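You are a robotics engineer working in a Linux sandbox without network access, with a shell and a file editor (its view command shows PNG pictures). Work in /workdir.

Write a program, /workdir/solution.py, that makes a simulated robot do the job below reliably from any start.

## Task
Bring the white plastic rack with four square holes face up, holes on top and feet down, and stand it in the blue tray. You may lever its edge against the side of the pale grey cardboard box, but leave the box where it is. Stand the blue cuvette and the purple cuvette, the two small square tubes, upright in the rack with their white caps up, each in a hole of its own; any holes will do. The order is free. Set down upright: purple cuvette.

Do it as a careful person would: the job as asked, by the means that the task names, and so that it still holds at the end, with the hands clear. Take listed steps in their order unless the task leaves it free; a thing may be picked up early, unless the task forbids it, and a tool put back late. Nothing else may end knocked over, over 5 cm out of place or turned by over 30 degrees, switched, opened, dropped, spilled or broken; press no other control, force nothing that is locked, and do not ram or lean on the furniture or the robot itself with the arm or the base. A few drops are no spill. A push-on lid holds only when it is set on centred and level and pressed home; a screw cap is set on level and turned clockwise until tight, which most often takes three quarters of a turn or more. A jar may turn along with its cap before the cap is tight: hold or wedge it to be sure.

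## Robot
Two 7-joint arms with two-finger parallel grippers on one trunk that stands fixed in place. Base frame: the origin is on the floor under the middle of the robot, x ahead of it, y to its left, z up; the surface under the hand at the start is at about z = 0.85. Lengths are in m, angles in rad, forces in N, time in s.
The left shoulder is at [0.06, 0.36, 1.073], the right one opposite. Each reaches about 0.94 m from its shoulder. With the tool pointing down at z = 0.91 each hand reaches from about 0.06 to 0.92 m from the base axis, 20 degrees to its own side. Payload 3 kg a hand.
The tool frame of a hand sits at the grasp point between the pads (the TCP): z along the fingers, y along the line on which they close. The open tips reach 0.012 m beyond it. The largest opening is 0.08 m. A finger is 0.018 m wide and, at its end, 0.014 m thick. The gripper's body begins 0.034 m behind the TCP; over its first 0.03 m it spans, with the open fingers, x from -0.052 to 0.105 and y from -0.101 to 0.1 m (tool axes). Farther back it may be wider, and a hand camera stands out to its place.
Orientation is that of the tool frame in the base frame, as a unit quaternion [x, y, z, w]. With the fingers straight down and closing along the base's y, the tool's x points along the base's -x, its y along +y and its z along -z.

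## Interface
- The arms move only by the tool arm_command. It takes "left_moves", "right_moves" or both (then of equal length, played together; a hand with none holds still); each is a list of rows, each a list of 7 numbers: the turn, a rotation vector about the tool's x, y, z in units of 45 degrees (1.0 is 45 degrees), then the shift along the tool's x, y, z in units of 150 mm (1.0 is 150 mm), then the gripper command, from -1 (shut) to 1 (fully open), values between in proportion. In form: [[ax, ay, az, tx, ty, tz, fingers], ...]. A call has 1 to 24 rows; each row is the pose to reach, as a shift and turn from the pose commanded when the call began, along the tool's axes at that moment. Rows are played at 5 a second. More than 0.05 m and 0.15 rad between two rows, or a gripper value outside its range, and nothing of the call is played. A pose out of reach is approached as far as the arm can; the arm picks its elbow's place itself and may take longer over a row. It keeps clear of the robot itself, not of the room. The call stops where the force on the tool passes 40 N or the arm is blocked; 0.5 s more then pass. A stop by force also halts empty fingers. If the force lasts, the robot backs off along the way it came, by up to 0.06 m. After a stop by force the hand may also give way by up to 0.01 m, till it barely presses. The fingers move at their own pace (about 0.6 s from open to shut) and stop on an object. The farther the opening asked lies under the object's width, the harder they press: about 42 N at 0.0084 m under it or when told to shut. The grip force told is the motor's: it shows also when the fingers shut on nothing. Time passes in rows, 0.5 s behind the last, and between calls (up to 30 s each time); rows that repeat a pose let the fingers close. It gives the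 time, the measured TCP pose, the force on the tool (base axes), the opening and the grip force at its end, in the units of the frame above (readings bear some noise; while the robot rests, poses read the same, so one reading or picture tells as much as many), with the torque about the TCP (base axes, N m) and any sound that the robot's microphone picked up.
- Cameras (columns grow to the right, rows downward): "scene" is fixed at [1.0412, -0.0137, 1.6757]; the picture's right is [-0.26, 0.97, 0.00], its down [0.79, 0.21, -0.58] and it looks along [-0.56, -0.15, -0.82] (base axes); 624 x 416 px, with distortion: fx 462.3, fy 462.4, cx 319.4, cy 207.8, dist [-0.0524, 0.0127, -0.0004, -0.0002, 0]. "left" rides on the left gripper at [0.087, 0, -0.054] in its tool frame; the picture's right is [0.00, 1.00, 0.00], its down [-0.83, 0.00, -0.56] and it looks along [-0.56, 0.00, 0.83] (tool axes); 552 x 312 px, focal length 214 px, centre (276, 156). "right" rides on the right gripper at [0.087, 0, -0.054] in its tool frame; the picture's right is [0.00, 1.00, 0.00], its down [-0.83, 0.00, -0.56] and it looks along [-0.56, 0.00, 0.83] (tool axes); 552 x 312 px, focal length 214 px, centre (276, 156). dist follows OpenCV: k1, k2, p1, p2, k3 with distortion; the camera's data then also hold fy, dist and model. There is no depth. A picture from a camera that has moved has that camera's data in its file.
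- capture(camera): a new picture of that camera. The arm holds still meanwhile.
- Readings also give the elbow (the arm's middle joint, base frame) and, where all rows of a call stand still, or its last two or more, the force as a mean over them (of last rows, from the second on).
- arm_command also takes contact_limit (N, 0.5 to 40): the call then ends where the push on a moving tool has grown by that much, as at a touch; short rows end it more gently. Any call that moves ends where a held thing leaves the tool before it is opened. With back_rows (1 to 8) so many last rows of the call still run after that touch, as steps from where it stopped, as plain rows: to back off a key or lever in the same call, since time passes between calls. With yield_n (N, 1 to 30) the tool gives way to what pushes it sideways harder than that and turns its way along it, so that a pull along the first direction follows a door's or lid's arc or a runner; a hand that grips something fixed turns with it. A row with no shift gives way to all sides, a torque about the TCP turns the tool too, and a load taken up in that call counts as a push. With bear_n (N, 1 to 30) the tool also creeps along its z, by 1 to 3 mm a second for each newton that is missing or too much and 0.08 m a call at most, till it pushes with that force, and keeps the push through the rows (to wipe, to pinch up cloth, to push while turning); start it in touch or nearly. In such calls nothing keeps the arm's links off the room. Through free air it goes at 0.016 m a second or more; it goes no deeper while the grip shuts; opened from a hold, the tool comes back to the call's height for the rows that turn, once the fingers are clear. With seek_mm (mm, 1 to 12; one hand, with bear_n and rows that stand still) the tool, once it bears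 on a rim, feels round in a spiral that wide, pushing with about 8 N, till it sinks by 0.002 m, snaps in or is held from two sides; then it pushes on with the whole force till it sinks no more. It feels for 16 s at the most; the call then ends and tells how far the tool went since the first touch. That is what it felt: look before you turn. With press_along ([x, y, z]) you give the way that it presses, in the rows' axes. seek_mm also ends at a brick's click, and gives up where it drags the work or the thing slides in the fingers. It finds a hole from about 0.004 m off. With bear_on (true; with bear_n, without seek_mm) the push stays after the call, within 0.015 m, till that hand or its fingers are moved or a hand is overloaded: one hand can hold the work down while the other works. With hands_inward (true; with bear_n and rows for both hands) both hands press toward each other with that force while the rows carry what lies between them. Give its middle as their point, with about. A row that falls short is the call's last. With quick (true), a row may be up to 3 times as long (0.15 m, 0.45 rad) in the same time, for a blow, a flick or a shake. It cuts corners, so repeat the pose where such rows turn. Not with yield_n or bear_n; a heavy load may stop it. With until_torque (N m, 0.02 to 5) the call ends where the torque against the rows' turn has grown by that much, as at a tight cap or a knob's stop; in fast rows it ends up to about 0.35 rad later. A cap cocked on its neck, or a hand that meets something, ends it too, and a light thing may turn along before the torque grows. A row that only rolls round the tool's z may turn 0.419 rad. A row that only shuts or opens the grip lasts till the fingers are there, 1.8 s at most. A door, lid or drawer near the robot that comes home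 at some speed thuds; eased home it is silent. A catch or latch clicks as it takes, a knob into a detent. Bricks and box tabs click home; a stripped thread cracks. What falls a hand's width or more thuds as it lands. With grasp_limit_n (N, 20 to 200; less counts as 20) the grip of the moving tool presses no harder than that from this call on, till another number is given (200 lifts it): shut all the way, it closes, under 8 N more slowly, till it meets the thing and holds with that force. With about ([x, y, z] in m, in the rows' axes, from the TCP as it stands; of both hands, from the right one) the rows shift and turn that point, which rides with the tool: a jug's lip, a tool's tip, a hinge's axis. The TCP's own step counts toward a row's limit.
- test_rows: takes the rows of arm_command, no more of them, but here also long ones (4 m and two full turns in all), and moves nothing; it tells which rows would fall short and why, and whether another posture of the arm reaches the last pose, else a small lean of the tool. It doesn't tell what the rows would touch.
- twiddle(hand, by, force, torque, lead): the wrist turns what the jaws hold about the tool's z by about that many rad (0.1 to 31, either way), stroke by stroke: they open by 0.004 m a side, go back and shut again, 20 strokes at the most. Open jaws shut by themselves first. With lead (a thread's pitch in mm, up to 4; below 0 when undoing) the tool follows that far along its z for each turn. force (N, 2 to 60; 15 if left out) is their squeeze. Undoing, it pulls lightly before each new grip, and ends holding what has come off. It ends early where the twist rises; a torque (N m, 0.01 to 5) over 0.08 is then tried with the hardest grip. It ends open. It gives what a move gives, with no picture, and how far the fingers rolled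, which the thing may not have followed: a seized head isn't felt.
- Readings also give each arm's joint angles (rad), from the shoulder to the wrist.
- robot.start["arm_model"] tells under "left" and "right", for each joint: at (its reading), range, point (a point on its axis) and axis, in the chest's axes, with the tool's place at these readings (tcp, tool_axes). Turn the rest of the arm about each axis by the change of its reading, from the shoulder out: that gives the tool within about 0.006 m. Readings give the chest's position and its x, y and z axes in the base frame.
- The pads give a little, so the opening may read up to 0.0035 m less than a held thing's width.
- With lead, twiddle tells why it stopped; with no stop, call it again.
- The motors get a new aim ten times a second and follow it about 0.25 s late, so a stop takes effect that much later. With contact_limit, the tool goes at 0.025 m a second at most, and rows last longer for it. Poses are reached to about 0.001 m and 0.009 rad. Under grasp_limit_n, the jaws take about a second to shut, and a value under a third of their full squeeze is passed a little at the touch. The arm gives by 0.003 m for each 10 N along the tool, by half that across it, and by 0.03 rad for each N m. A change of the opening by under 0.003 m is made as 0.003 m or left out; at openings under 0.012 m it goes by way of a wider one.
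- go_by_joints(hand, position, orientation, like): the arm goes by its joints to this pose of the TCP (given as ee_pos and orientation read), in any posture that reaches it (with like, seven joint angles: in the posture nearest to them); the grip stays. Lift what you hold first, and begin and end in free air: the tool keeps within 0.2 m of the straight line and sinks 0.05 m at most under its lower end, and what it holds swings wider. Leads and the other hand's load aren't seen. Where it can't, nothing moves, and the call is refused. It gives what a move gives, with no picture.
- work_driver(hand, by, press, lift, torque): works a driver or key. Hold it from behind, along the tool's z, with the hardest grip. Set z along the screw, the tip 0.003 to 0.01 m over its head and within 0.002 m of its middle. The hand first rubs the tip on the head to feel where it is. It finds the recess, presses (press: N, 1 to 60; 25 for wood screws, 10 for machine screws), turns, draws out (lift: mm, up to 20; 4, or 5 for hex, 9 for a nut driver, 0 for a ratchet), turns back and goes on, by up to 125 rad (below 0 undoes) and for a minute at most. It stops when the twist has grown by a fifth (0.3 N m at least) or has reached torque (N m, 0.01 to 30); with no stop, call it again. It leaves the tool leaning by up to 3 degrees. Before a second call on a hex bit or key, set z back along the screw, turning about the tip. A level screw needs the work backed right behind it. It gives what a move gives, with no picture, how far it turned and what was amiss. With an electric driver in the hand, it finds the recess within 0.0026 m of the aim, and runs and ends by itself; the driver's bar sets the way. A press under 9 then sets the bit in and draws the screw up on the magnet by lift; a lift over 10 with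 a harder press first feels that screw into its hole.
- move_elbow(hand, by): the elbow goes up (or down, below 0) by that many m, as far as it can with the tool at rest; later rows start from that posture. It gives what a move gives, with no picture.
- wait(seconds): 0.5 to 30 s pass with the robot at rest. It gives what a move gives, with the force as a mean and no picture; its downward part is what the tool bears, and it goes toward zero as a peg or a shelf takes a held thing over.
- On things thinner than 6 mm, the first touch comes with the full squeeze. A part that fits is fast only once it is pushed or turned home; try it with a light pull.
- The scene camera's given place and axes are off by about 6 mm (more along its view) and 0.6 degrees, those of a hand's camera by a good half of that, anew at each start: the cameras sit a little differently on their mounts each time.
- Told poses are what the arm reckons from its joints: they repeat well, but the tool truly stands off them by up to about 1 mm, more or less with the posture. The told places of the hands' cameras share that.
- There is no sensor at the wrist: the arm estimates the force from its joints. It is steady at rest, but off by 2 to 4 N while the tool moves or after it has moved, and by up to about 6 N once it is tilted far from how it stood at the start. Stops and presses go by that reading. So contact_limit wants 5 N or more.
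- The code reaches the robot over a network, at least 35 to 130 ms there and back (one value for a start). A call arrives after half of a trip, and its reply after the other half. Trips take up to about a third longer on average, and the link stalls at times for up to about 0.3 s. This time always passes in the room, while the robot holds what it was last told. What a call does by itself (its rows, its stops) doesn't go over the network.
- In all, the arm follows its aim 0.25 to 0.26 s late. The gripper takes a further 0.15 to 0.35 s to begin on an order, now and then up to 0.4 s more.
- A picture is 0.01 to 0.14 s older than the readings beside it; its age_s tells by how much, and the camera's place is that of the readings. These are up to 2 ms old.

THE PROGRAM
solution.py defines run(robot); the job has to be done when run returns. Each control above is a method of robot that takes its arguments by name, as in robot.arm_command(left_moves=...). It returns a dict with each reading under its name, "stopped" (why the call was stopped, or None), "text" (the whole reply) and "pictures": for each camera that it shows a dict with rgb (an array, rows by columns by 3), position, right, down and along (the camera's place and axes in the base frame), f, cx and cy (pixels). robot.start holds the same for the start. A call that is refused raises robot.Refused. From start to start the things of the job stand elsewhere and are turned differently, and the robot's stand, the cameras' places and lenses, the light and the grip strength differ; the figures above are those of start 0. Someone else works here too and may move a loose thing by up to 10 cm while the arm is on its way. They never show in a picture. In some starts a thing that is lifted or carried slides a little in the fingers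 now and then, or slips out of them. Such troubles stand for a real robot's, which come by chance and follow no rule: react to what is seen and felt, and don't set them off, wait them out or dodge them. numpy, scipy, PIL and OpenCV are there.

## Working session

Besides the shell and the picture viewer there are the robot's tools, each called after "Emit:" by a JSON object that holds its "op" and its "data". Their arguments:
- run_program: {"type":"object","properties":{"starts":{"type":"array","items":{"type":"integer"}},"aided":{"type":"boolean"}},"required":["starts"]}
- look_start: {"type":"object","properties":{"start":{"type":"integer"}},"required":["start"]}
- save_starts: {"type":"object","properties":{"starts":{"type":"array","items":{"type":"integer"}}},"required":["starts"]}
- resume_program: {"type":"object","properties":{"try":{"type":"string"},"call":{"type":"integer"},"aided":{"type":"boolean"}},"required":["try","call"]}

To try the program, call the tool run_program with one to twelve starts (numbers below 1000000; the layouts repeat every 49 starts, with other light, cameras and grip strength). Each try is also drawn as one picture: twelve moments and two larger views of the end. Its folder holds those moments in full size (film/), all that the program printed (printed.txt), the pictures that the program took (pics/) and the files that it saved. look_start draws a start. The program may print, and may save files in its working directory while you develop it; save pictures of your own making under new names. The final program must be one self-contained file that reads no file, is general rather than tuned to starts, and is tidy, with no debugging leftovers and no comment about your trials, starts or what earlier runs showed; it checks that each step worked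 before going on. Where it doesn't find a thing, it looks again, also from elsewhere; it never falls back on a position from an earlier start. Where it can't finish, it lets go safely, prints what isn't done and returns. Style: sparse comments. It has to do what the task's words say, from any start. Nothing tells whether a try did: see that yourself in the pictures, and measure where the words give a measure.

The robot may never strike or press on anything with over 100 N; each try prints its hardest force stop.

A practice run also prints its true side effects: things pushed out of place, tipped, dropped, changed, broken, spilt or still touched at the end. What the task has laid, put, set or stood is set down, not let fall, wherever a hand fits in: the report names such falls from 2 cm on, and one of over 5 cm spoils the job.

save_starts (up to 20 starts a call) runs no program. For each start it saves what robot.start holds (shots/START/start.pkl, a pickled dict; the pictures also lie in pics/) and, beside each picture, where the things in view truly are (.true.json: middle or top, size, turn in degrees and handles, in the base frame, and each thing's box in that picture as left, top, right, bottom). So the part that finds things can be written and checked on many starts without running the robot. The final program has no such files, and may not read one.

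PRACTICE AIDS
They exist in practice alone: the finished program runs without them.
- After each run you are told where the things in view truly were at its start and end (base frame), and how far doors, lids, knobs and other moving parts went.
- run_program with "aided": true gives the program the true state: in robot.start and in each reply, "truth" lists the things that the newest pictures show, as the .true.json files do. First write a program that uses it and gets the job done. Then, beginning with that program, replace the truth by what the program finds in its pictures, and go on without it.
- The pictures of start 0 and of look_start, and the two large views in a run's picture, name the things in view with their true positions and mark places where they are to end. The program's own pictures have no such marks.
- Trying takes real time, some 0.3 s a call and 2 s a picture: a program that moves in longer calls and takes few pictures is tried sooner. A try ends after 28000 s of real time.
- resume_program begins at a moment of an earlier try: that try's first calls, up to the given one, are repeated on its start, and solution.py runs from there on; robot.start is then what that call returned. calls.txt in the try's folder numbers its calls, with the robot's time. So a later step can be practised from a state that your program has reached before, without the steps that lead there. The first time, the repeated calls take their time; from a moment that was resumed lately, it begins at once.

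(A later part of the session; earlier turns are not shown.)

```bash
cd /workdir && cat parts/g_job.py
```

```text
# ---------------------------------------------------------------- the job

VANTAGES = [[pointing((0.47, -0.17, 1.2)), pointing((0.52, -0.02, 1.2), -50),
             pointing((0.62, -0.36, 1.17), 90), pointing((0.74, -0.17, 1.17), 160)],
            [pointing((0.6, -0.2, 1.08), 170), pointing((0.48, -0.28, 1.08), 100),
             pointing((0.5, -0.42, 1.1)), pointing((0.42, -0.1, 1.08), -10)],
            [pointing((0.72, -0.02, 1.17), 20), pointing((0.82, -0.1, 1.15), 120),
             pointing((0.8, -0.42, 1.12), 90), pointing((0.68, -0.42, 1.1), 20)]]
HOVER = 0.055
LIFT = {"tray": 0.035, "bench": 0.035, "hole": 0.06, "air": 0.0}
GRIP_FORCE = {"rack": 40, "purple": 28, "blue": 28}
SEEN = 0.5


def yawed(R, angles):
    return rot(np.outer(rad(angles), Z)) @ R


def overlooking(point, yaw, height):
    """The tool at a height over the bench, from where its camera looks at a point aslant."""
    tool = pointing((point[0], point[1], TABLE + height), yaw)
    return shifted(tool, (0.84 * height - 0.042) * tool[:3, 0])


def around(point):
    return [[overlooking(point, yaw, height) for height in (0.13, 0.2, 0.3)] for yaw in (15, 75, 135, 180, -35, -90)]


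def suits(kind, grips, spare):
    """How well each grip suits a kind of destination."""
    if kind == "hole":
        lean = np.arccos(np.clip(-grips[:, 2, 0], -1, 1))
        return np.where(lean < rad(40 - 14 * spare), -2 * lean - 60 * np.abs(grips[:, 2, 3] - 0.014), -np.inf)
    return np.where((grips[:, 2, 2] > 0.3) | (kind != "air"), 0, -np.inf)


class Job:
    def __init__(self, robot):
        self.scene = Scene()
        self.hands = Hands(robot, self.scene)
        self.first_view = View("left", robot.start["pictures"]["left"], self.hands.tool("left"), self.hands.width("left"))
        self.near_edge = None
        self.focus = None
        self.aim = None
        self.doubted = {}
        self.patience = 28

    # ------------------------------------------------------------ the state of things

    def hole_of(self, name):
        return self.scene.hole_under(self.scene.pose[name]) if name in self.scene.pose else None

    def seated(self):
        return [name for name in TUBES if self.hole_of(name) is not None]

    def rack_done(self):
        pose = self.scene.pose
        if "rack" not in pose or "tray" not in pose:
            return False
        inside = apply(inv(pose["tray"]) @ pose["rack"], SHAPES["rack"].corners)
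        return pose["rack"][2, 2] > np.cos(rad(3)) and (np.abs(inside[:, :2]) < (0.108, 0.068)).all()

    def undone(self):
        return ["rack"] * (not self.rack_done()) + [name for name in TUBES if name not in self.seated()]

    def in_hands(self):
        return [load.name for load in self.hands.held.values()]

    def missing(self):
        return [name for name in SHAPES if name not in self.scene.pose and name not in self.in_hands()]

    def put(self, name, T):
        """Notes a thing's new pose; cuvettes in the rack go along with it."""
        pose = self.scene.pose
        if name in ("rack", "tray") and name in pose and T[:3, 0] @ pose[name][:3, 0] < 0:
            T = T @ frame(rot(np.pi * Z))
        for rider in self.seated() if name == "rack" else ():
            pose[rider] = T @ inv(pose[name]) @ pose[rider]
        pose[name] = levelled(T) if name in TUBES else T

    # ------------------------------------------------------------ looking

    def picture(self, hand):
        """Takes a picture, measures from it how the hand's load sits, and blanks the load out of it."""
        view, held = self.hands.capture(hand), self.hands.held
        if hand in held:
            fit = self.scene.in_hand(held[hand].name, held[hand].grip, view)
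            if fit.share > 0.45:
                held[hand] = held[hand]._replace(grip=fit.pose)
            seen = inv(self.scene.camera(view)) @ view.tool @ held[hand].grip
            view.free = view.without(view.free, SHAPES[held[hand].name].solids, seen, 0.001)
        return view

    def look(self, hand, wanted=None):
        """Measures the wanted thing in a new picture, and follows any other that has been moved."""
        scene, view = self.scene, self.picture(hand)
        for name in [n for n in SHAPES if n in scene.pose and n not in self.in_hands()]:
            share, count = scene.quality(name, scene.pose[name], [view])
            if name != wanted and (share > 0.25 or count < 40 or name in self.seated()):
                continue
            fit = scene.refit(name, view)
            if fit.share < 0.7 or fit.count < 15:
                found = scene.seek(name, [view])
                if found and found.share > max(0.72, fit.share + 0.1) and found.count > 40 and scene.is_flat(name, found.pose):
                    fit = found
            if fit.share > (SEEN if name == wanted else 0.7) and fit.count >= 15:
                self.put(name, fit.pose)
            elif name == wanted and norm(self.doubted.get(name, 0) - scene.pose[name][:3, 3]) > 0.005:
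                self.doubted[name] = scene.pose[name][:3, 3]
                raise Setback(f"the {name} is not seen where it was", self.doubted[name])

    def identify(self, views):
        """Fits each thing to the views, or searches them for it; the names of those that they show."""
        scene, shown, rough = self.scene, set(), self.near_edge is None
        for name in [n for n in SHAPES if n not in self.in_hands()]:
            fit = scene.settle(name, scene.pose[name], views) if name in scene.pose else Fit(None, 0, 100)
            if fit.count < 40:
                continue
            if fit.share < 0.7:
                found = scene.seek(name, views)
                if found and found.count >= 60 and found.share > max(0.35 if rough else 0.6, fit.share + 0.08):
                    fit = found
            if fit.share > (0.35 if rough else SEEN):
                self.put(name, fit.pose)
                shown.add(name)
                if rough and name != "tray":
                    scene.calibrate(views)
            elif name not in ("box", "tray"):
                scene.pose.pop(name, None)
        return shown

    def views_from(self, hand, vantages, most):
        """Pictures from the first reachable pose of each vantage."""
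        views = []
        for poses in vantages:
            if len(views) < most and any(self.hands.travel(hand, pose) for pose in poses):
                views.append(self.picture(hand))
        return views

    def rounds(self):
        """The vantages of each round of a survey, and how many pictures it takes."""
        if self.focus is not None:
            yield around(self.focus), 3
        for number, poses in enumerate(VANTAGES):
            yield [[pose] for pose in poses], 4
            if number == 0 and "tray" in self.scene.pose:
                yield around(self.scene.pose["tray"][:3, 3]), 5

    def survey(self):
        """Looks closely at the place in doubt, then from other sides while a thing is missing; the names shown."""
        hands, shown = self.hands, set()
        hand = next(iter(hands.held), "right")
        if self.near_edge is None:
            hands.rise("left", PARKED["left"][2, 3])
        hands.park(other(hand))
        if not hands.held:
            hands.opening[hand] = OPEN
        for vantages, most in self.rounds():
            views = self.views_from(hand, vantages, most)
            if len(views) < 2 and not hands.held:
                hands.park(hand, afresh=True)
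                views = self.views_from(hand, vantages, most)
            if len(views) >= 2:
                shown |= self.identify(views)
                if self.near_edge is None and not {"box", "tray"} & set(self.missing()):
                    self.calibrate(views)
            if hands.held or shown and not self.missing():
                break
        if self.near_edge is None:
            raise Setback("not found: " + ", ".join(self.missing()))
        return shown

    def calibrate(self, views):
        """Fits the cameras' mounts, with two close views added, and lays out the room to work in."""
        scene, hands = self.scene, self.hands
        hands.instrument = frame(p=scene.pose["box"][:3, 3] * (1, 1, 0) + (-0.25, 0.315, TABLE))
        name = next(n for n in ("purple", "blue", "rack", "tray") if n in scene.pose)
        over = scene.pose[name][:3, 3] * (1, 1, 0) + (TABLE + 0.09) * Z
        scene.calibrate(views + [self.picture("right") for yaw in (130, 20) if hands.travel("right", pointing(over, yaw))])
        scene.calibrate([self.first_view], trust=True)
        self.near_edge = float(np.clip(scene.pose["box"][0, 3] - 0.26, 0.44, 0.6))

    # ------------------------------------------------------------ where things can go

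    def on_bench(self, name, turns, height, room, close_to):
        """Poses at the best free spots of the bench, and the liking of each."""
        grid = np.meshgrid(self.near_edge + np.arange(0, 0.2, 0.03), np.arange(-0.43, -0.02, 0.03), [TABLE + 0.01])
        points = np.stack(grid, -1).reshape(-1, 3)
        things = [(T, SHAPES[n].solids + np.repeat([0, 0.05 * (n == "box")], 3))
                  for n, T in self.scene.pose.items() if n != name]
        space = distances(points, things)
        liking = bonus(space, room + 0.04) * 2 - 2 - 3 * norm(points[:, :2] - close_to[:2])
        best = np.argsort(-np.where(space > room, liking, -np.inf))[:min(10, np.sum(space > room))]
        spots = points[best, None] * (1, 1, 0) + (TABLE + height) * Z
        return frame(turns[None], spots).reshape(-1, 4, 4), np.repeat(liking[best], len(turns))

    def in_tray(self):
        offsets = np.array([(x, y, 0.006) for x in (-0.015, 0, 0.015) for y in (-0.015, 0, 0.015)])
        targets = self.scene.pose["tray"] @ frame(yawed(np.eye(3), (0, 180))[:, None], offsets).reshape(-1, 4, 4)
        targets[:, 2, 3] = TRAY_FLOOR + RACK_TOP
        far = norm(targets[:, :2, 3] - self.hands.arms["right"].points[0, :2])
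        from_box = distances(targets[:, :3, 3], [(self.scene.pose["box"], SHAPES["box"].solids)])
        liking = 2 * bonus(from_box, 0.13) - 15 * np.maximum(far - 0.72, 0) - np.tile(12 * norm(offsets[:, :2]), 2)
        tubes = [(T, SHAPES[n].solids) for n, T in self.scene.pose.items() if n in TUBES]
        space = gaps(targets, SHAPES["rack"].solids, tubes)
        return targets[space > 0.025], liking[space > 0.025]

    def in_holes(self, name):
        taken = [self.hole_of(tube) for tube in self.seated() if tube != name]
        holes = [hole for hole in range(len(HOLES)) if hole not in taken]
        targets = self.scene.pose["rack"] @ SEATS[holes, None] @ frame(rot(np.outer(rad([0, 90, 180, 270]), X)))
        targets = targets.reshape(-1, 4, 4)
        liking = np.repeat([-0.4 * any(abs(hole - t) == 1 for t in taken) for hole in holes], 4)
        liking = liking - 8 * np.maximum(self.near_edge - 0.05 - targets[:, 0, 3], 0)
        loose = [(T, SHAPES[n].solids) for n, T in self.scene.pose.items() if n in TUBES and n != name]
        free = gaps(shifted(targets, 0.01 * Z), SHAPES[name].solids, loose) > 0.003
        return targets[free], liking[free]

    def in_air(self):
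        """The rack on end between the arms, with its holes toward the left one."""
        upright = np.array([np.column_stack([s * Z, s * X, Y]) for s in (1, -1)])
        turns = np.concatenate([yawed(R, (-20, 0, 20)) for R in upright])
        points = np.array([(self.near_edge + x, y, z) for x in (-0.05, 0) for y in (-0.28, -0.2)
                           for z in (0.98, 1.02, 1.07)])
        targets = frame(turns[None], points[:, None]).reshape(-1, 4, 4)
        things = self.hands.obstacles("left", ["rack"], alone=True)
        takers = np.array([targets @ frame(R, -R @ PAD) for R in yawed(DOWN, (0, 180))])
        liking = self.hands.rate("left", takers.reshape(-1, 4, 4), 0.05, things).reshape(2, -1).max(0)
        good = np.isfinite(liking) & (gaps(targets, SHAPES["rack"].solids, things) > 0.02)
        return targets[good], (liking - targets[:, :3, 3] @ (8, 0, 5))[good]

    def destinations(self, hand, name, T, detour):
        """Where a thing, now at T, may go next, the best first: kind, target poses, liking of each."""
        here, yaws = T[:3, 3], np.arange(0, 360, 30)
        if name == "rack":
            yield ("tray",) + self.in_tray()
            if detour or T[2, 2] < 0.99:
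                yield ("bench",) + self.on_bench(name, yawed(np.eye(3), yaws), RACK_TOP, 0.09, here)
            if hand == "right":
                yield ("air",) + self.in_air()
            if detour:
                yield ("bench",) + self.on_bench(name, yawed(DOWN, yaws), RACK_TOP, 0.09, here)
        else:
            if self.rack_done():
                yield ("hole",) + self.in_holes(name)
            if detour or T[2, 0] < 0.99 or here[2] > TABLE + TUBE_END + 0.002:
                yield ("bench",) + self.on_bench(name, yawed(CAP_UP, yaws), TUBE_END, 0.05, here)
            if detour:
                turns = np.concatenate([yawed(rot(rad(roll) * X), (90, 135, 180, -90)) for roll in (0, 90, 180, 270)])
                targets, liking = self.on_bench(name, turns, TUBE_SIDE, 0.06, np.array([self.near_edge, -0.24]))
                yield "bench", targets, liking + targets[:, 1, 0] + self.scene.random.uniform(0, 0.7, len(liking))

    # ------------------------------------------------------------ planning a transfer

    def square_grasps(self, name, lengthwise):
        """Tool poses, their liking and the width to grasp; the fingers close on the sides of a thing,
        or lengthwise: on a cuvette's ends or on a foot of the rack."""
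        T = self.scene.pose[name]
        if name == "rack" and lengthwise:
            width, points = 0.0075, SIGNS[::2] * (0.072, 0.029, 0.00765)
            sides, liking = yawed(np.eye(3), (90, -90)), np.zeros(len(points))
        elif name == "rack":
            width, points = 0.032, np.outer([0, -0.017, 0.017, -0.034, 0.034, -0.048, 0.048], X)
            sides, liking = rot(np.outer(rad([0, 180]), X)), -12 * norm(points)
        elif lengthwise:
            width, points = 2 * TUBE_END, np.outer([0, -0.003, 0.003, -0.005, 0.005], Y)
            sides, liking = yawed(np.eye(3), (90, -90)), -100 * norm(points)
        else:
            width, points = 2 * TUBE_SIDE, np.outer([0.017, 0.02, 0.009, 0, -0.014], X)
            sides, liking = rot(np.outer(rad([0, 90, 180, 270]), X)), np.array([0, -0.1, -0.1, -0.2, -0.4])
        R = (T[:3, :3] @ sides[:, None] @ rot(np.outer(rad(np.arange(0, 360, 5)), Y))).reshape(-1, 3, 3)
        R = R[R[:, 2, 2] < (0.3 if name in self.in_hands() else -0.3)]
        tools = frame(R[None], apply(T, points)[:, None] - R @ PAD).reshape(-1, 4, 4)
        askew = np.arccos(np.minimum(np.abs(tools[:, :3, 2] @ T[:3, :3]).max(1), 1))
        liking = np.repeat(liking, len(R)) - 1.2 * askew
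        if name == "rack":
            liking += 1.5 * bonus(norm(apply(inv(T) @ tools, CAMERA[None])[:, 0, 1:]), 0.055)
< truncated lines 280-318 >
... ways = [(False, False), (False, True), (True, False), (True, True)]
        for lengthwise, loosely in ways if detour else ways[::2] if name == "rack" else ways[:1]:
            tools, openings, merits = self.grasps(hand, name, lengthwise, loosely)
            for kind, targets, liking in self.destinations(hand, name, T, detour) if len(tools) else ():
                if not len(targets):
                    continue
                grips = inv(tools) @ T
                height = ((apply(inv(grips), corners(PALM)) @ targets[:, 2, :3].T).min(1) + targets[:, 2, 3]).max(1) - TABLE
                first = np.where(height > 0.004, merits + 2 * bonus(height, 0.02) + suits(kind, grips, 1), -np.inf)
                chosen = np.argsort(-first)[:min(np.isfinite(first).sum(), 4000 // len(targets), 80)]
                if not len(chosen):
                    continue
                total, places = self.rate_places(hand, name, kind, grips[chosen], openings[chosen].max(), targets, 1)
                plan = self.best_transfer(hand, name, kind, tools[chosen], openings[chosen], places,
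                                          total + merits[chosen, None] + liking)
                if plan:
                    return plan
        return None

    def best_transfer(self, hand, name, kind, grasps, openings, places, merits):
        """Rehearses pairs of grasp and place, the best first, until one is in reach all the way."""
        hands = self.hands
        for _ in range(14):
            i, j = np.unravel_index(np.argmax(merits), merits.shape)
            if not np.isfinite(merits[i, j]):
                break
            load, place = Load(name, inv(grasps[i]) @ self.scene.pose[name], openings[i]), places[i, j]
            pick = np.array([backed(grasps[i], HOVER / 2), grasps[i], self.lifted(hand, grasps[i], load)])
            alike = near(grasps[i], grasps, 1, rad(8))
            there = hands.route(hand, hands.tool(hand), hands.joints(hand), backed(grasps[i], HOVER), pick,
                                hands.bulk(hand, load.opening), hands.obstacles(hand))
            if not there or not hands.in_reach(hand, np.concatenate([there[0], pick])):
                merits[alike] = -np.inf
            elif hands.route(hand, pick[-1], there[1], shifted(place, LIFT[kind] * Z), np.array([place, backed(place, HOVER)]),
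                             hands.bulk(hand, load.opening, load), hands.obstacles(hand, [name])):
                return there[0], grasps[i], load.opening
            else:
                merits[alike] -= 2 * near(place, places[alike], 1, rad(20))
                merits[i, j] = -np.inf
        return None

    def lifted(self, hand, tool, load):
        """The tool raised from a grasp, and a little aside if that takes its load off a neighbour."""
        poses = shifted(tool, 0.035 * Z + 0.008 * np.array([0 * X, X, -X, Y, -Y]))
        room = gaps(poses @ load.grip, SHAPES[load.name].solids, self.hands.obstacles(hand, [load.name]))
        return poses[np.argmax(np.minimum(room, 0.008))]

    def plan_place(self, hand):
        """Where the hand's load goes next: kind, the thing's pose there and the path to a point over it."""
        hands = self.hands
        load, tool = hands.held[hand], hands.tool(hand)
        for kind, targets, liking in self.destinations(hand, load.name, tool @ load.grip, True):
            if not len(targets) or self.patience <= 0 and kind != "bench":
                continue
            merits, places = (a[0] for a in self.rate_places(hand, load.name, kind, load.grip[None], load.opening, targets, 0))
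            overs = shifted(places, LIFT[kind] * Z)
            merits += liking - 0.15 * norm(change(tool, overs)[:, 3:]) + 1.5 * near(tool, overs, 0.012, 0.25)
            for _ in range(12):
                j = np.argmax(merits)
                if not np.isfinite(merits[j]):
                    break
                path = hands.way_to(hand, overs[j], np.array([places[j], backed(places[j], HOVER)]))
                if path is not None:
                    return kind, targets[j], path
                merits -= 2 * near(places[j], places, 1, rad(20))
                merits[j] = -np.inf
        raise Setback(f"no place for the {load.name} is in reach")

    # ------------------------------------------------------------ acting

    def close_on(self, hand, name, grasp):
        """Moves in along the fingers and shuts them on a thing."""
        hands, opening = self.hands, self.hands.opening[hand]
        hands.trim(hand, backed(grasp, HOVER), 0.0015)
        hands.approach(hand, grasp)
        hands.set_fingers(hand, 0, grasp_limit_n=GRIP_FORCE[name])
        grip = inv(hands.tool(hand)) @ self.scene.pose[name]
        axis = grip[:3, np.argmax(np.abs(grip[1, :3]))]
        R, middle = swing(axis * np.sign(axis[1]), Y) @ grip[:3, :3], gripped(name, grip)[:3]
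        grip = frame(R, apply(grip, middle[None])[0] * (1, 0, 1) - R @ middle)
        if abs(hands.width(hand) - thickness(name, grip)) > 0.0035:
            hands.set_fingers(hand, opening)
            raise Setback(f"the fingers did not close on the {name}")
        del self.scene.pose[name]
        hands.held[hand] = Load(name, grip, opening)
        hands.shunned.append(grasp)

    def fetch(self, hand, name, detour):
        """Picks a thing up, if it can be brought on from there; whether it did."""
        hands = self.hands
        for _ in range(4):
            plan = self.plan_pick(hand, name, detour)
            if not plan:
                break
            path, self.aim, hands.opening[hand] = plan
            planned = self.scene.pose[name]
            hands.go(hand, path)
            self.look(hand, name)
            grasp = self.scene.pose[name] @ inv(planned) @ self.aim
            merit = hands.rate(hand, shifted(grasp, 0.001 * Z)[None], hands.opening[hand], hands.obstacles(hand), 0)
            if near(planned, self.scene.pose[name], 0.005, 0.1) and np.isfinite(merit[0]):
                self.close_on(hand, name, grasp)
                hands.slide(hand, self.lifted(hand, hands.tool(hand), hands.held[hand]), 0.008)
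                self.picture(hand)
                return True
        return False

    def deliver(self, hand):
        """Takes the hand's load over its next place, looks again until both agree, and leaves it there."""
        hands, pose = self.hands, self.scene.pose
        for _ in range(6):
            kind, target, path = self.plan_place(hand)
            self.aim = shifted(path[-1], -LIFT[kind] * Z)
            hands.go(hand, path)
            if kind == "air":
                return self.hand_over()
            base = {"tray": "tray", "hole": "rack"}.get(kind)
            before = pose[base] if base else None
            self.look(hand, base)
            if base:
                target = pose[base] @ inv(before) @ target
            if near(self.aim, target @ inv(hands.held[hand].grip), 0.007, 0.07):
                return self.insert(hand, target) if kind == "hole" else self.set_down(hand, target)
        raise Setback(f"the {hands.held[hand].name} does not come to rest over its place")

    def lower(self, hand, place, beyond):
        """Sinks to a pose and beyond it until the load touches; how far above the pose it ended."""
        hands, goal = self.hands, shifted(place, -beyond * Z)
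        touched = hands.slide(hand, goal, 0.0012, contact_limit=6)
        if not touched and not near(hands.tool(hand), goal, beyond + 0.002, 0.05):
            raise Setback("the hand falls short of its goal")
        return hands.tool(hand)[2, 3] - place[2, 3]

    def let_go(self, hand, T):
        hands = self.hands
        load = hands.held.pop(hand)
        self.put(load.name, T)
        wide = min(load.opening + 0.02, OPEN)
        roomy = np.isfinite(hands.rate(hand, shifted(hands.tool(hand), 0.001 * Z)[None], wide, hands.obstacles(hand), 0))
        hands.set_fingers(hand, hands.width(hand) + 0.004)
        hands.set_fingers(hand, wide if roomy[0] else load.opening)
        hands.slide(hand, backed(hands.tool(hand), HOVER), 0.012)

    def set_down(self, hand, target):
        hands, name = self.hands, self.hands.held[hand].name
        leeway = 0.019 if name in TUBES else 0.005
        for _ in range(4):
            place = target @ inv(hands.held[hand].grip)
            hands.approach(hand, shifted(place, (leeway + 0.004) * Z))
            self.picture(hand)
            if near(place, target @ inv(hands.held[hand].grip), 0.003, 0.035):
                if self.lower(hand, place, min(leeway, 0.011)) > leeway:
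                    break
                self.let_go(hand, target)
                return self.look(hand, name)
        raise Setback(f"the {name} does not come down on its place")

    def insert(self, hand, target):
        """Lines the cuvette up with its hole by sight, just over the rack, and sinks it in by feel."""
        hands, pose, name = self.hands, self.scene.pose, self.hands.held[hand].name
        in_rack, depth = inv(pose["rack"]) @ target, RACK_TOP - HOLE_FLOOR
        for aside in ((0, 0), (0, 0), (1, 0), (-1, 0), (0, 1), (0, -1)):
            for attempt in range(4):
                place = pose["rack"] @ in_rack @ inv(hands.held[hand].grip)
                place = shifted(place, 0.0015 * place[:3, :2] @ aside * (1, 1, 0))
                over = shifted(place, (depth + 0.005) * Z)
                if not near(self.aim, place, 0.015, 0.2):
                    raise Setback(f"the {name} is no longer over its hole")
                if attempt and near(hands.tool(hand), over, 0.0012, 0.025):
                    break
                hands.approach(hand, over)
                self.look(hand, "rack")
            hands.trim(hand, over, 0.0004)
            if self.lower(hand, place, 0.004) < 0.006:
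                self.let_go(hand, pose["rack"] @ in_rack)
                self.focus = pose["rack"][:3, 3]
                return
            hands.slide(hand, over, 0.004)
        raise Setback(f"the {name} does not go into its hole")

    def hand_over(self):
        """The left hand takes the rack from the right one, from the side of the holes."""
        hands, pose = self.hands, self.scene.pose
        try:
            for _ in range(3):
                self.picture("right")
                planned = pose["rack"] = hands.tool("right") @ hands.held["right"].grip
                plan = self.plan_pick("left", "rack")
                if not plan:
                    break
                path, grasp, hands.opening["left"] = plan
                hands.go("left", path)
                self.picture("right")
                if near(planned, hands.tool("right") @ hands.held["right"].grip, 0.004, 0.08):
                    self.close_on("left", "rack", grasp)
                    break
        finally:
            pose.pop("rack", None)
        if "left" not in hands.held:
            raise Setback("the left hand cannot take the rack")
        hands.set_fingers("right", hands.held.pop("right").opening)
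        hands.slide("right", backed(hands.tool("right"), HOVER), 0.012)
        hands.park("right")
        self.picture("left")

    def pick_up_next(self):
        """Picks up the rack, or a cuvette that stands, or one that lies; a detour only if nothing else helps."""
        hands, pose = self.hands, self.scene.pose
        names = [name for name in self.undone() if name in pose]
        if "rack" in names and self.seated():
            names = self.seated()
        names.sort(key=lambda name: (name != "rack", pose[name][2, 0] < 0.9, -pose[name][1, 3]))
        if not names:
            raise Setback("not found: " + ", ".join(self.missing()))
        hands.park("left")
        if any(self.fetch("right", name, False) for name in names):
            return
        for hand, detour in (("right", False), ("right", True), ("left", False), ("left", True)):
            hands.park("right", afresh=True)
            if any(self.fetch(hand, name, detour) for name in names):
                self.patience -= detour
                return
        raise Setback("nothing can be grasped", pose[names[0]][:3, 3])

    def withdraw(self):
        """After a setback, takes empty fingers back the way they came and lifts the hands off the things."""
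        hands = self.hands
        for hand in PARKED:
            tool = hands.tool(hand)
            if hand not in hands.held and not near(tool, PARKED[hand], 0.02, 0.05):
                hands.slide(hand, backed(tool, 0.04), 0.01)
            hands.rise(hand, min(hands.tool(hand)[2, 3] + 0.04, TABLE + 0.11))

    def give_up(self):
        """Puts what is held down on the bench, at worst right where it is, and takes the hands away."""
        hands = self.hands
        for planned in (True, True, False, False):
            try:
                for hand in list(hands.held):
                    if planned:
                        self.withdraw()
                        self.deliver(hand)
                    else:
                        hands.slide(hand, shifted(hands.tool(hand), -0.4 * Z), 0.004, contact_limit=8)
                        self.let_go(hand, hands.tool(hand) @ hands.held[hand].grip)
                for hand in PARKED:
                    hands.park(hand)
                return
            except Setback as setback:
                print("Setback:", setback.reason)

    def work(self):
        """Surveys, picks up and delivers until the pictures show the job done; whether they did."""
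        hands, sure, shaken = self.hands, False, False
        while self.patience > 0:
            self.patience -= 0.2
            try:
                if shaken:
                    shaken = False
                    self.withdraw()
                if not sure or self.focus is not None:
                    shown, sure, self.focus = self.survey(), True, None
                    if not self.undone() and shown >= {"rack", *TUBES}:
                        hands.park("right")
                        return True
                elif hands.held:
                    self.deliver(next(iter(hands.held)))
                elif self.undone():
                    self.pick_up_next()
                else:
                    raise Setback("the cuvettes have not been seen in the rack", self.scene.pose["rack"][:3, 3])
            except Setback as setback:
                print("Setback:", setback.reason)
                if not isinstance(setback, Slip):
                    self.patience -= 1
                    hands.shunned += [] if self.aim is None else [self.aim]
                self.focus = self.aim[:3, 3] if setback.where is None and self.aim is not None else setback.where
                self.aim, sure, shaken = None, False, True
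        return False


def run(robot):
    job = Job(robot)
    if job.work():
        print("Done: the rack stands in the tray with both cuvettes in it.")
    else:
        job.give_up()
        print("Not done:", ", ".join(job.undone()) or "the last check")
```

```bash
cd /workdir && sed -n 278,322p parts/g_job.py; cat parts/f_hands.py
```

```text
        if name == "rack":
            liking += 1.5 * bonus(norm(apply(inv(T) @ tools, CAMERA[None])[:, 0, 1:]), 0.055)
        return tools, liking, width

    def grasps(self, hand, name, lengthwise, loosely):
        """Possible grasps as tool poses, openings and merits; loose ones are higher up, aside or askew,
        for a thing that is hemmed in and turns into line as the fingers shut."""
        T, obstacles, random = self.scene.pose[name], self.hands.obstacles(hand), self.scene.random
        tools, liking, width = self.square_grasps(name, lengthwise)
        raised = np.zeros(len(tools))
        if loosely and len(tools):
            i = random.integers(len(tools), size=6000)
            step = random.triangular(-1, 0, 1, (6000, 6)) * (0.007, 0.003 + width / 10, 0, 0, 0.2, 0.25 if lengthwise else 0.6)
            step[:, 3] = random.triangular(-0.3, 0, 0.3, 6000)
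            raised = random.uniform(0, 0.007, 6000)
            tools, liking = tools[i] @ nudged(np.eye(4), step), liking[i] - 100 * norm(step[:, :3]) - 3 * norm(step[:, 3:])
        lowest = apply(tools, corners(finger_blocks(width + 0.016)))[:, :, 2].min(1)
        lift = np.maximum(self.scene.floor(T[:3, 3]) + 0.0012 - lowest, raised)
        tools, liking = shifted(tools, lift[:, None] * Z), liking - 100 * lift
        openings = width + np.array([0.018, 0.008])
        room = np.max([gaps(tools, finger_blocks(opening), obstacles) for opening in openings], 0)
        kept = np.flatnonzero((lift < 0.0075) & (room > 0.001))
        kept = kept[np.argsort(-liking[kept] - bonus(room[kept], 0.008))[:1200]]
        merits = np.array([self.hands.rate(hand, tools[kept], opening, obstacles, 0.7 if loosely else 1)
                           for opening in openings]) + liking[kept]
        good = np.isfinite(merits.max(0))
        return tools[kept][good], openings[merits.argmax(0)][good], merits.max(0)[good]

    def rate_places(self, hand, name, kind, grips, opening, targets, spare):
        """The merit and the tool's pose for leaving a thing, held in each of the grips, at each target."""
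        tools = targets[None] @ inv(grips)[:, None]
        lowest = apply(tools, corners(finger_blocks(opening)))[..., 2].min(-1)
        lift = np.maximum(apply(targets, SHAPES[name].corners)[..., 2].min(-1) + 0.0008 - lowest, 0)
        tools = shifted(tools, np.minimum(lift, 0.005 - 0.004 * spare)[..., None] * Z)
        merits = self.hands.rate(hand, tools.reshape(-1, 4, 4), opening, self.hands.obstacles(hand, [name]), spare)
        return merits.reshape(lift.shape) - 100 * lift + suits(kind, grips, spare)[:, None], tools

    def plan_pick(self, hand, name, detour=False):
        """A grasp from which a thing can be brought a step on: the path to it, its pose and opening, or None."""
        T = self.scene.pose[name]
        ways = [(False, False), (False, True), (True, False), (True, True)]
        for lengthwise, loosely in ways if detour else ways[::2] if name == "rack" else ways[:1]:
            tools, openings, merits = self.grasps(hand, name, lengthwise, loosely)
            for kind, targets, liking in self.destinations(hand, name, T, detour) if len(tools) else ():
                if not len(targets):


# ---------------------------------------------------------------- moving

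PARKED = {"left": pointing((0.35, 0.45, 1.3)), "right": pointing((0.38, -0.46, 1.22))}
BENCH = (frame(p=(0.6, 0, TABLE)), block(1500, 1500, (-100, 0))[None])
SIDE_COUNTER = (frame(p=(0.45, -0.47, TABLE)), block((-800, 0), (-600, 0), (0, 220))[None])
INSTRUMENT = [(np.eye(4), block((0, 800), (110, 600), (0, 285))),
              (frame(rot(-0.38 * X)), block((0, 800), (0, 200), (0, 300)))]
OPEN = 0.08

Load = namedtuple("Load", "name grip opening")


def other(hand):
    return "left" if hand == "right" else "right"


def backed(tool, by):
    return shifted(tool, -by * tool[..., :3, 2])


def bonus(value, enough):
    return np.minimum(value / enough, 1)


def near(A, B, shift, turn):
    step = change(A, B)
    return (norm(step[..., :3]) < shift) & (norm(step[..., 3:]) < turn)


class Hands:
    """The robot's two hands: what they hold, where they can go and how they get there."""

    def __init__(self, robot, scene):
        self.robot, self.scene, self.now = robot, scene, robot.start
        chest = frame(np.array(self.now["chest axes"]).T, self.now["chest position"])
        self.arms = {hand: Arm(self.now["arm_model"][hand], chest) for hand in PARKED}
        self.opening = {hand: OPEN for hand in PARKED}
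        self.held = {}
        self.shunned = []
        self.instrument = frame(p=(0.47, 0.1, TABLE))

    def tool(self, hand):
        return frame(Rotation.from_quat(self.now[hand + "_orientation"]).as_matrix(), self.now[hand + "_ee_pos"])

    def width(self, hand):
        return self.now[hand + "_width"]

    def joints(self, hand):
        return np.array(self.now[hand + "_joint angles"])

    def capture(self, hand):
        return View(hand, self.robot.capture(camera=hand)["pictures"][hand], self.tool(hand), self.width(hand))

    def command(self, control, **arguments):
        """Runs one of the robot's controls and checks the grips; why it stopped early, or None."""
        try:
            self.now = control(**arguments)
        except self.robot.Refused as refusal:
            raise Setback(f"the robot refuses a move: {refusal}")
        for hand, load in list(self.held.items()):
            if self.width(hand) < thickness(load.name, load.grip) - 0.004 or self.now[hand + "_finger_force"] < 2:
                self.opening[hand] = self.held.pop(hand).opening
                raise Slip(f"the {load.name} has left the fingers", self.tool(hand)[:3, 3])
        return self.now["stopped"]

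    def rows(self, hand, base, path):
        local = inv(base) @ path
        turns = rotvec(local[:, :3, :3])
        for before, turn in zip(turns, turns[1:]):
            if norm(turn - before) > np.pi:
                turn -= 2 * np.pi * unit(turn)
        fingers = np.full(len(path), np.clip(self.opening[hand] / 0.04 - 1, -1, 1))
        return np.column_stack([turns / rad(45), local[:, :3, 3] / 0.15, fingers])

    def play(self, hand, path, **options):
        base = self.tool(hand)
        while len(path):
            rows = self.rows(hand, base, path[:24])
            rows = rows[:max(1, np.cumprod(norm(rows[:, :3]) < 3.6).sum())]
            stopped = self.command(self.robot.arm_command, **{hand + "_moves": rows.tolist()}, **options)
            if stopped:
                return stopped
            base, path = path[len(rows) - 1], path[len(rows):]
        return None

    def slide(self, hand, goal, step=0.02, **options):
        return self.play(hand, spaced(self.tool(hand), goal[None], step, 0.1), **options)

    def trim(self, hand, goal, within=0.0007):
        for _ in range(2):
            if not near(self.tool(hand), goal, within, 8 * within) and self.slide(hand, goal):
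                break
        if not near(self.tool(hand), goal, 0.004, 0.05):
            raise Setback("the hand falls short of its goal")

    def approach(self, hand, goal):
        """Moves slowly, ready to stop at a touch."""
        if not self.slide(hand, goal, 0.005, contact_limit=9):
            self.trim(hand, goal)
        elif not near(self.tool(hand), goal, 0.003, 0.05):
            raise Setback("the hand met something on its way")

    def set_fingers(self, hand, opening, **options):
        self.opening[hand] = opening
        self.play(hand, np.array([self.tool(hand)] * 4), **options)

    def floors(self):
        tray = [(self.scene.pose["tray"], SHAPES["tray"].solids[:1])] if "tray" in self.scene.pose else []
        return [BENCH] + tray

    def obstacles(self, hand, without=(), alone=False):
        """The things, the instrument at the left, what stands on the counter at the right, and the other hand."""
        things = [(T, SHAPES[n].solids[n == "tray":]) for n, T in self.scene.pose.items() if n not in without]
        instrument = [(self.instrument @ place, solid[None]) for place, solid in INSTRUMENT]
        alone = alone or other(hand) in self.held and self.held[other(hand)].name in without
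        partner = [] if alone else [(self.tool(other(hand)), self.bulk(other(hand))[0][1])]
        return things + instrument + [SIDE_COUNTER] + partner

    def bulk(self, hand, opening=None, load=None):
        """The blocks of a hand, and of a load, each with their pose in the tool's frame."""
        parts = [(np.eye(4), np.vstack([PALM, finger_blocks(self.width(hand) if opening is None else opening)]))]
        return parts + ([(load.grip, SHAPES[load.name].solids)] if load else [])

    def rate(self, hand, tools, opening, obstacles, spare=1):
        """How good each pose is for closing or opening the fingers there; -inf where it is not possible."""
        merit = np.full(len(tools), -np.inf)
        fingers, palm_room = finger_blocks(opening), 0.002 + 0.003 * spare
        palm_gap = gaps(tools, PALM, obstacles + self.floors())
        i = np.flatnonzero((palm_gap > palm_room) & (gaps(tools, fingers, self.floors()) > 0))
        way = np.array([backed(tools[i], by) for by in (0, 0.015, 0.03, 0.05)])
        finger_gap = gaps(way, fingers, obstacles).min(0)
        palm_gap = np.minimum(palm_gap[i], gaps(way[2:], PALM, obstacles + self.floors()).min(0))
        free = (finger_gap > 0.0015 * spare) & (palm_gap > palm_room)
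        i, finger_gap, palm_gap = i[free], finger_gap[free], palm_gap[free]
        if len(i):
            q, margin = self.arms[hand].reach(tools[i])
            link_gap = self.arms[hand].link_gaps(q, obstacles + [BENCH])
            value = bonus(finger_gap, 0.008) + 2 * bonus(palm_gap, 0.02) + bonus(margin, 0.4) + bonus(link_gap, 0.05)
            value -= sum(near(failed, tools[i], 0.012, 0.25) for failed in self.shunned)
            merit[i] = np.where((margin > 0.03 + 0.05 * spare) & (link_gap > 0.005 * spare), value, -np.inf)
        return merit

    def route(self, hand, start, q, goal, then, bulk, obstacles):
        """A clear way from start to goal from which the poses in then are in reach: path and last posture, or None."""
        paths, costs = [], []
        low, high = start[2, 3], goal[2, 3]
        for long_way in (False, True):
            line = between(start, goal, np.linspace(0, 1, 33), long_way)
            across = between(start, goal, np.clip(np.linspace(-1 / 6, 7 / 6, 33), 0, 1), long_way)
            paths.append(line)
            costs.append(0.4 * long_way)
            for rise, (path, knee) in itertools.product((0, 0.03, 0.07, 0.12, 0.19), ((across, 4), (line, 9))):
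                path, top = path.copy(), max(low, high) + rise
                path[:, 2, 3] = np.interp(np.arange(33), (0, knee, 32 - knee, 32), (low, top, top, high))
                paths.append(path)
                costs.append(0.4 * long_way + 0.05 + 3 * rise * len(bulk))
        paths, obstacles = np.array(paths), obstacles + self.floors()
        gap = np.min([gaps(paths @ place, blocks, obstacles) for place, blocks in bulk], 0)
        clear = (gap.min(1) > min(0.012, gap[0, 0] - 0.001, gap[0, -1] - 0.001)) & (gap[0, -1] > 0.001)
        if not clear.any():
            return None
        paths, costs, gap = paths[clear], np.array(costs)[clear], gap[clear]
        postures, margins = self.arms[hand].follow(np.concatenate([paths, np.tile(then, (len(paths), 1, 1, 1))], 1), q)
        link_gap = self.arms[hand].link_gaps(postures, obstacles)
        merit = 3 * bonus(gap, 0.04).mean(1) + 2 * bonus(gap.min(1), 0.025) + bonus(margins.min(1), 0.2) - costs
        merit[(margins[:, 2:].min(1) < 0) | (margins[:, 32:].min(1) < 0.02) | (link_gap[:, 2:].min(1) < 0)] = -np.inf
        best = np.argmax(merit)
        return (paths[best, 1:], postures[best, -1]) if np.isfinite(merit[best]) else None

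    def in_reach(self, hand, path):
        path = path[np.unique(np.linspace(0, len(path) - 1, 24).round().astype(int))]
        try:
            reply = self.robot.test_rows(**{hand + "_moves": self.rows(hand, self.tool(hand), path).tolist()})
        except self.robot.Refused:
            return False
        return "fall short" not in reply["text"]

    def way_to(self, hand, goal, then=None, opening=None):
        """A path from where the hand is to the goal, which the robot confirms to be in reach, or None."""
        then = goal[None] if then is None else then
        found = self.route(hand, self.tool(hand), self.joints(hand), goal, then,
                           self.bulk(hand, opening, self.held.get(hand)), self.obstacles(hand))
        return found[0] if found and self.in_reach(hand, np.concatenate([found[0], then])) else None

    def lift_elbow(self, hand):
        """Raises a low elbow as far as the arm allows; the room that is left under it."""
        height = self.now[hand + "_elbow"][2]
        if height < ELBOW_LEVEL - 0.02:
            self.command(self.robot.move_elbow, hand=hand, by=ELBOW_LEVEL + 0.03 - height)
        return distances(np.array([self.now[hand + "_elbow"]]), self.obstacles(hand, alone=True))[0] - LINK_RADIUS

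    def go(self, hand, path):
        """Plays a path in stretches, the shorter the less room the elbow has."""
        careful = hand in self.held
        rest = spaced(self.tool(hand), path, 0.02 if careful else 0.035, 0.1 if careful else 0.13)
        room = self.lift_elbow(hand)
        while len(rest):
            count = int(np.clip(room / 0.012, 3, 24))
            stopped, rest = self.play(hand, rest[:count]), rest[count:]
            if stopped:
                raise Setback(f"the arm was stopped: {stopped}")
            before, room = room, self.lift_elbow(hand)
            if room < min(before - 0.003, -0.015):
                raise Setback("the elbow comes too low")
        self.trim(hand, path[-1], 0.002)

    def travel(self, hand, goal):
        path = self.way_to(hand, goal, opening=max(self.opening[hand], self.width(hand)))
        if path is not None:
            self.go(hand, path)
        return path is not None

    def rise(self, hand, height):
        tool = self.tool(hand)
        if tool[2, 3] < height - 0.005:
            self.slide(hand, shifted(tool, (height - tool[2, 3]) * Z))

    def park(self, hand, afresh=False):
        """Takes a hand out of the way; afresh also brings the arm back into its easiest posture."""
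        goal = PARKED[hand]
        if not near(self.tool(hand), goal, 0.02, 0.05) and not self.travel(hand, goal):
            self.rise(hand, 1.25)
            afresh = True
        easy = self.arms[hand].reach(goal[None])[0][0]
        if afresh and np.abs(easy - self.joints(hand)).max() > 0.3:
            self.command(self.robot.go_by_joints, hand=hand, position=goal[:3, 3].tolist(), like=easy.tolist(),
                         orientation=Rotation.from_matrix(goal[:3, :3]).as_quat().tolist())
```

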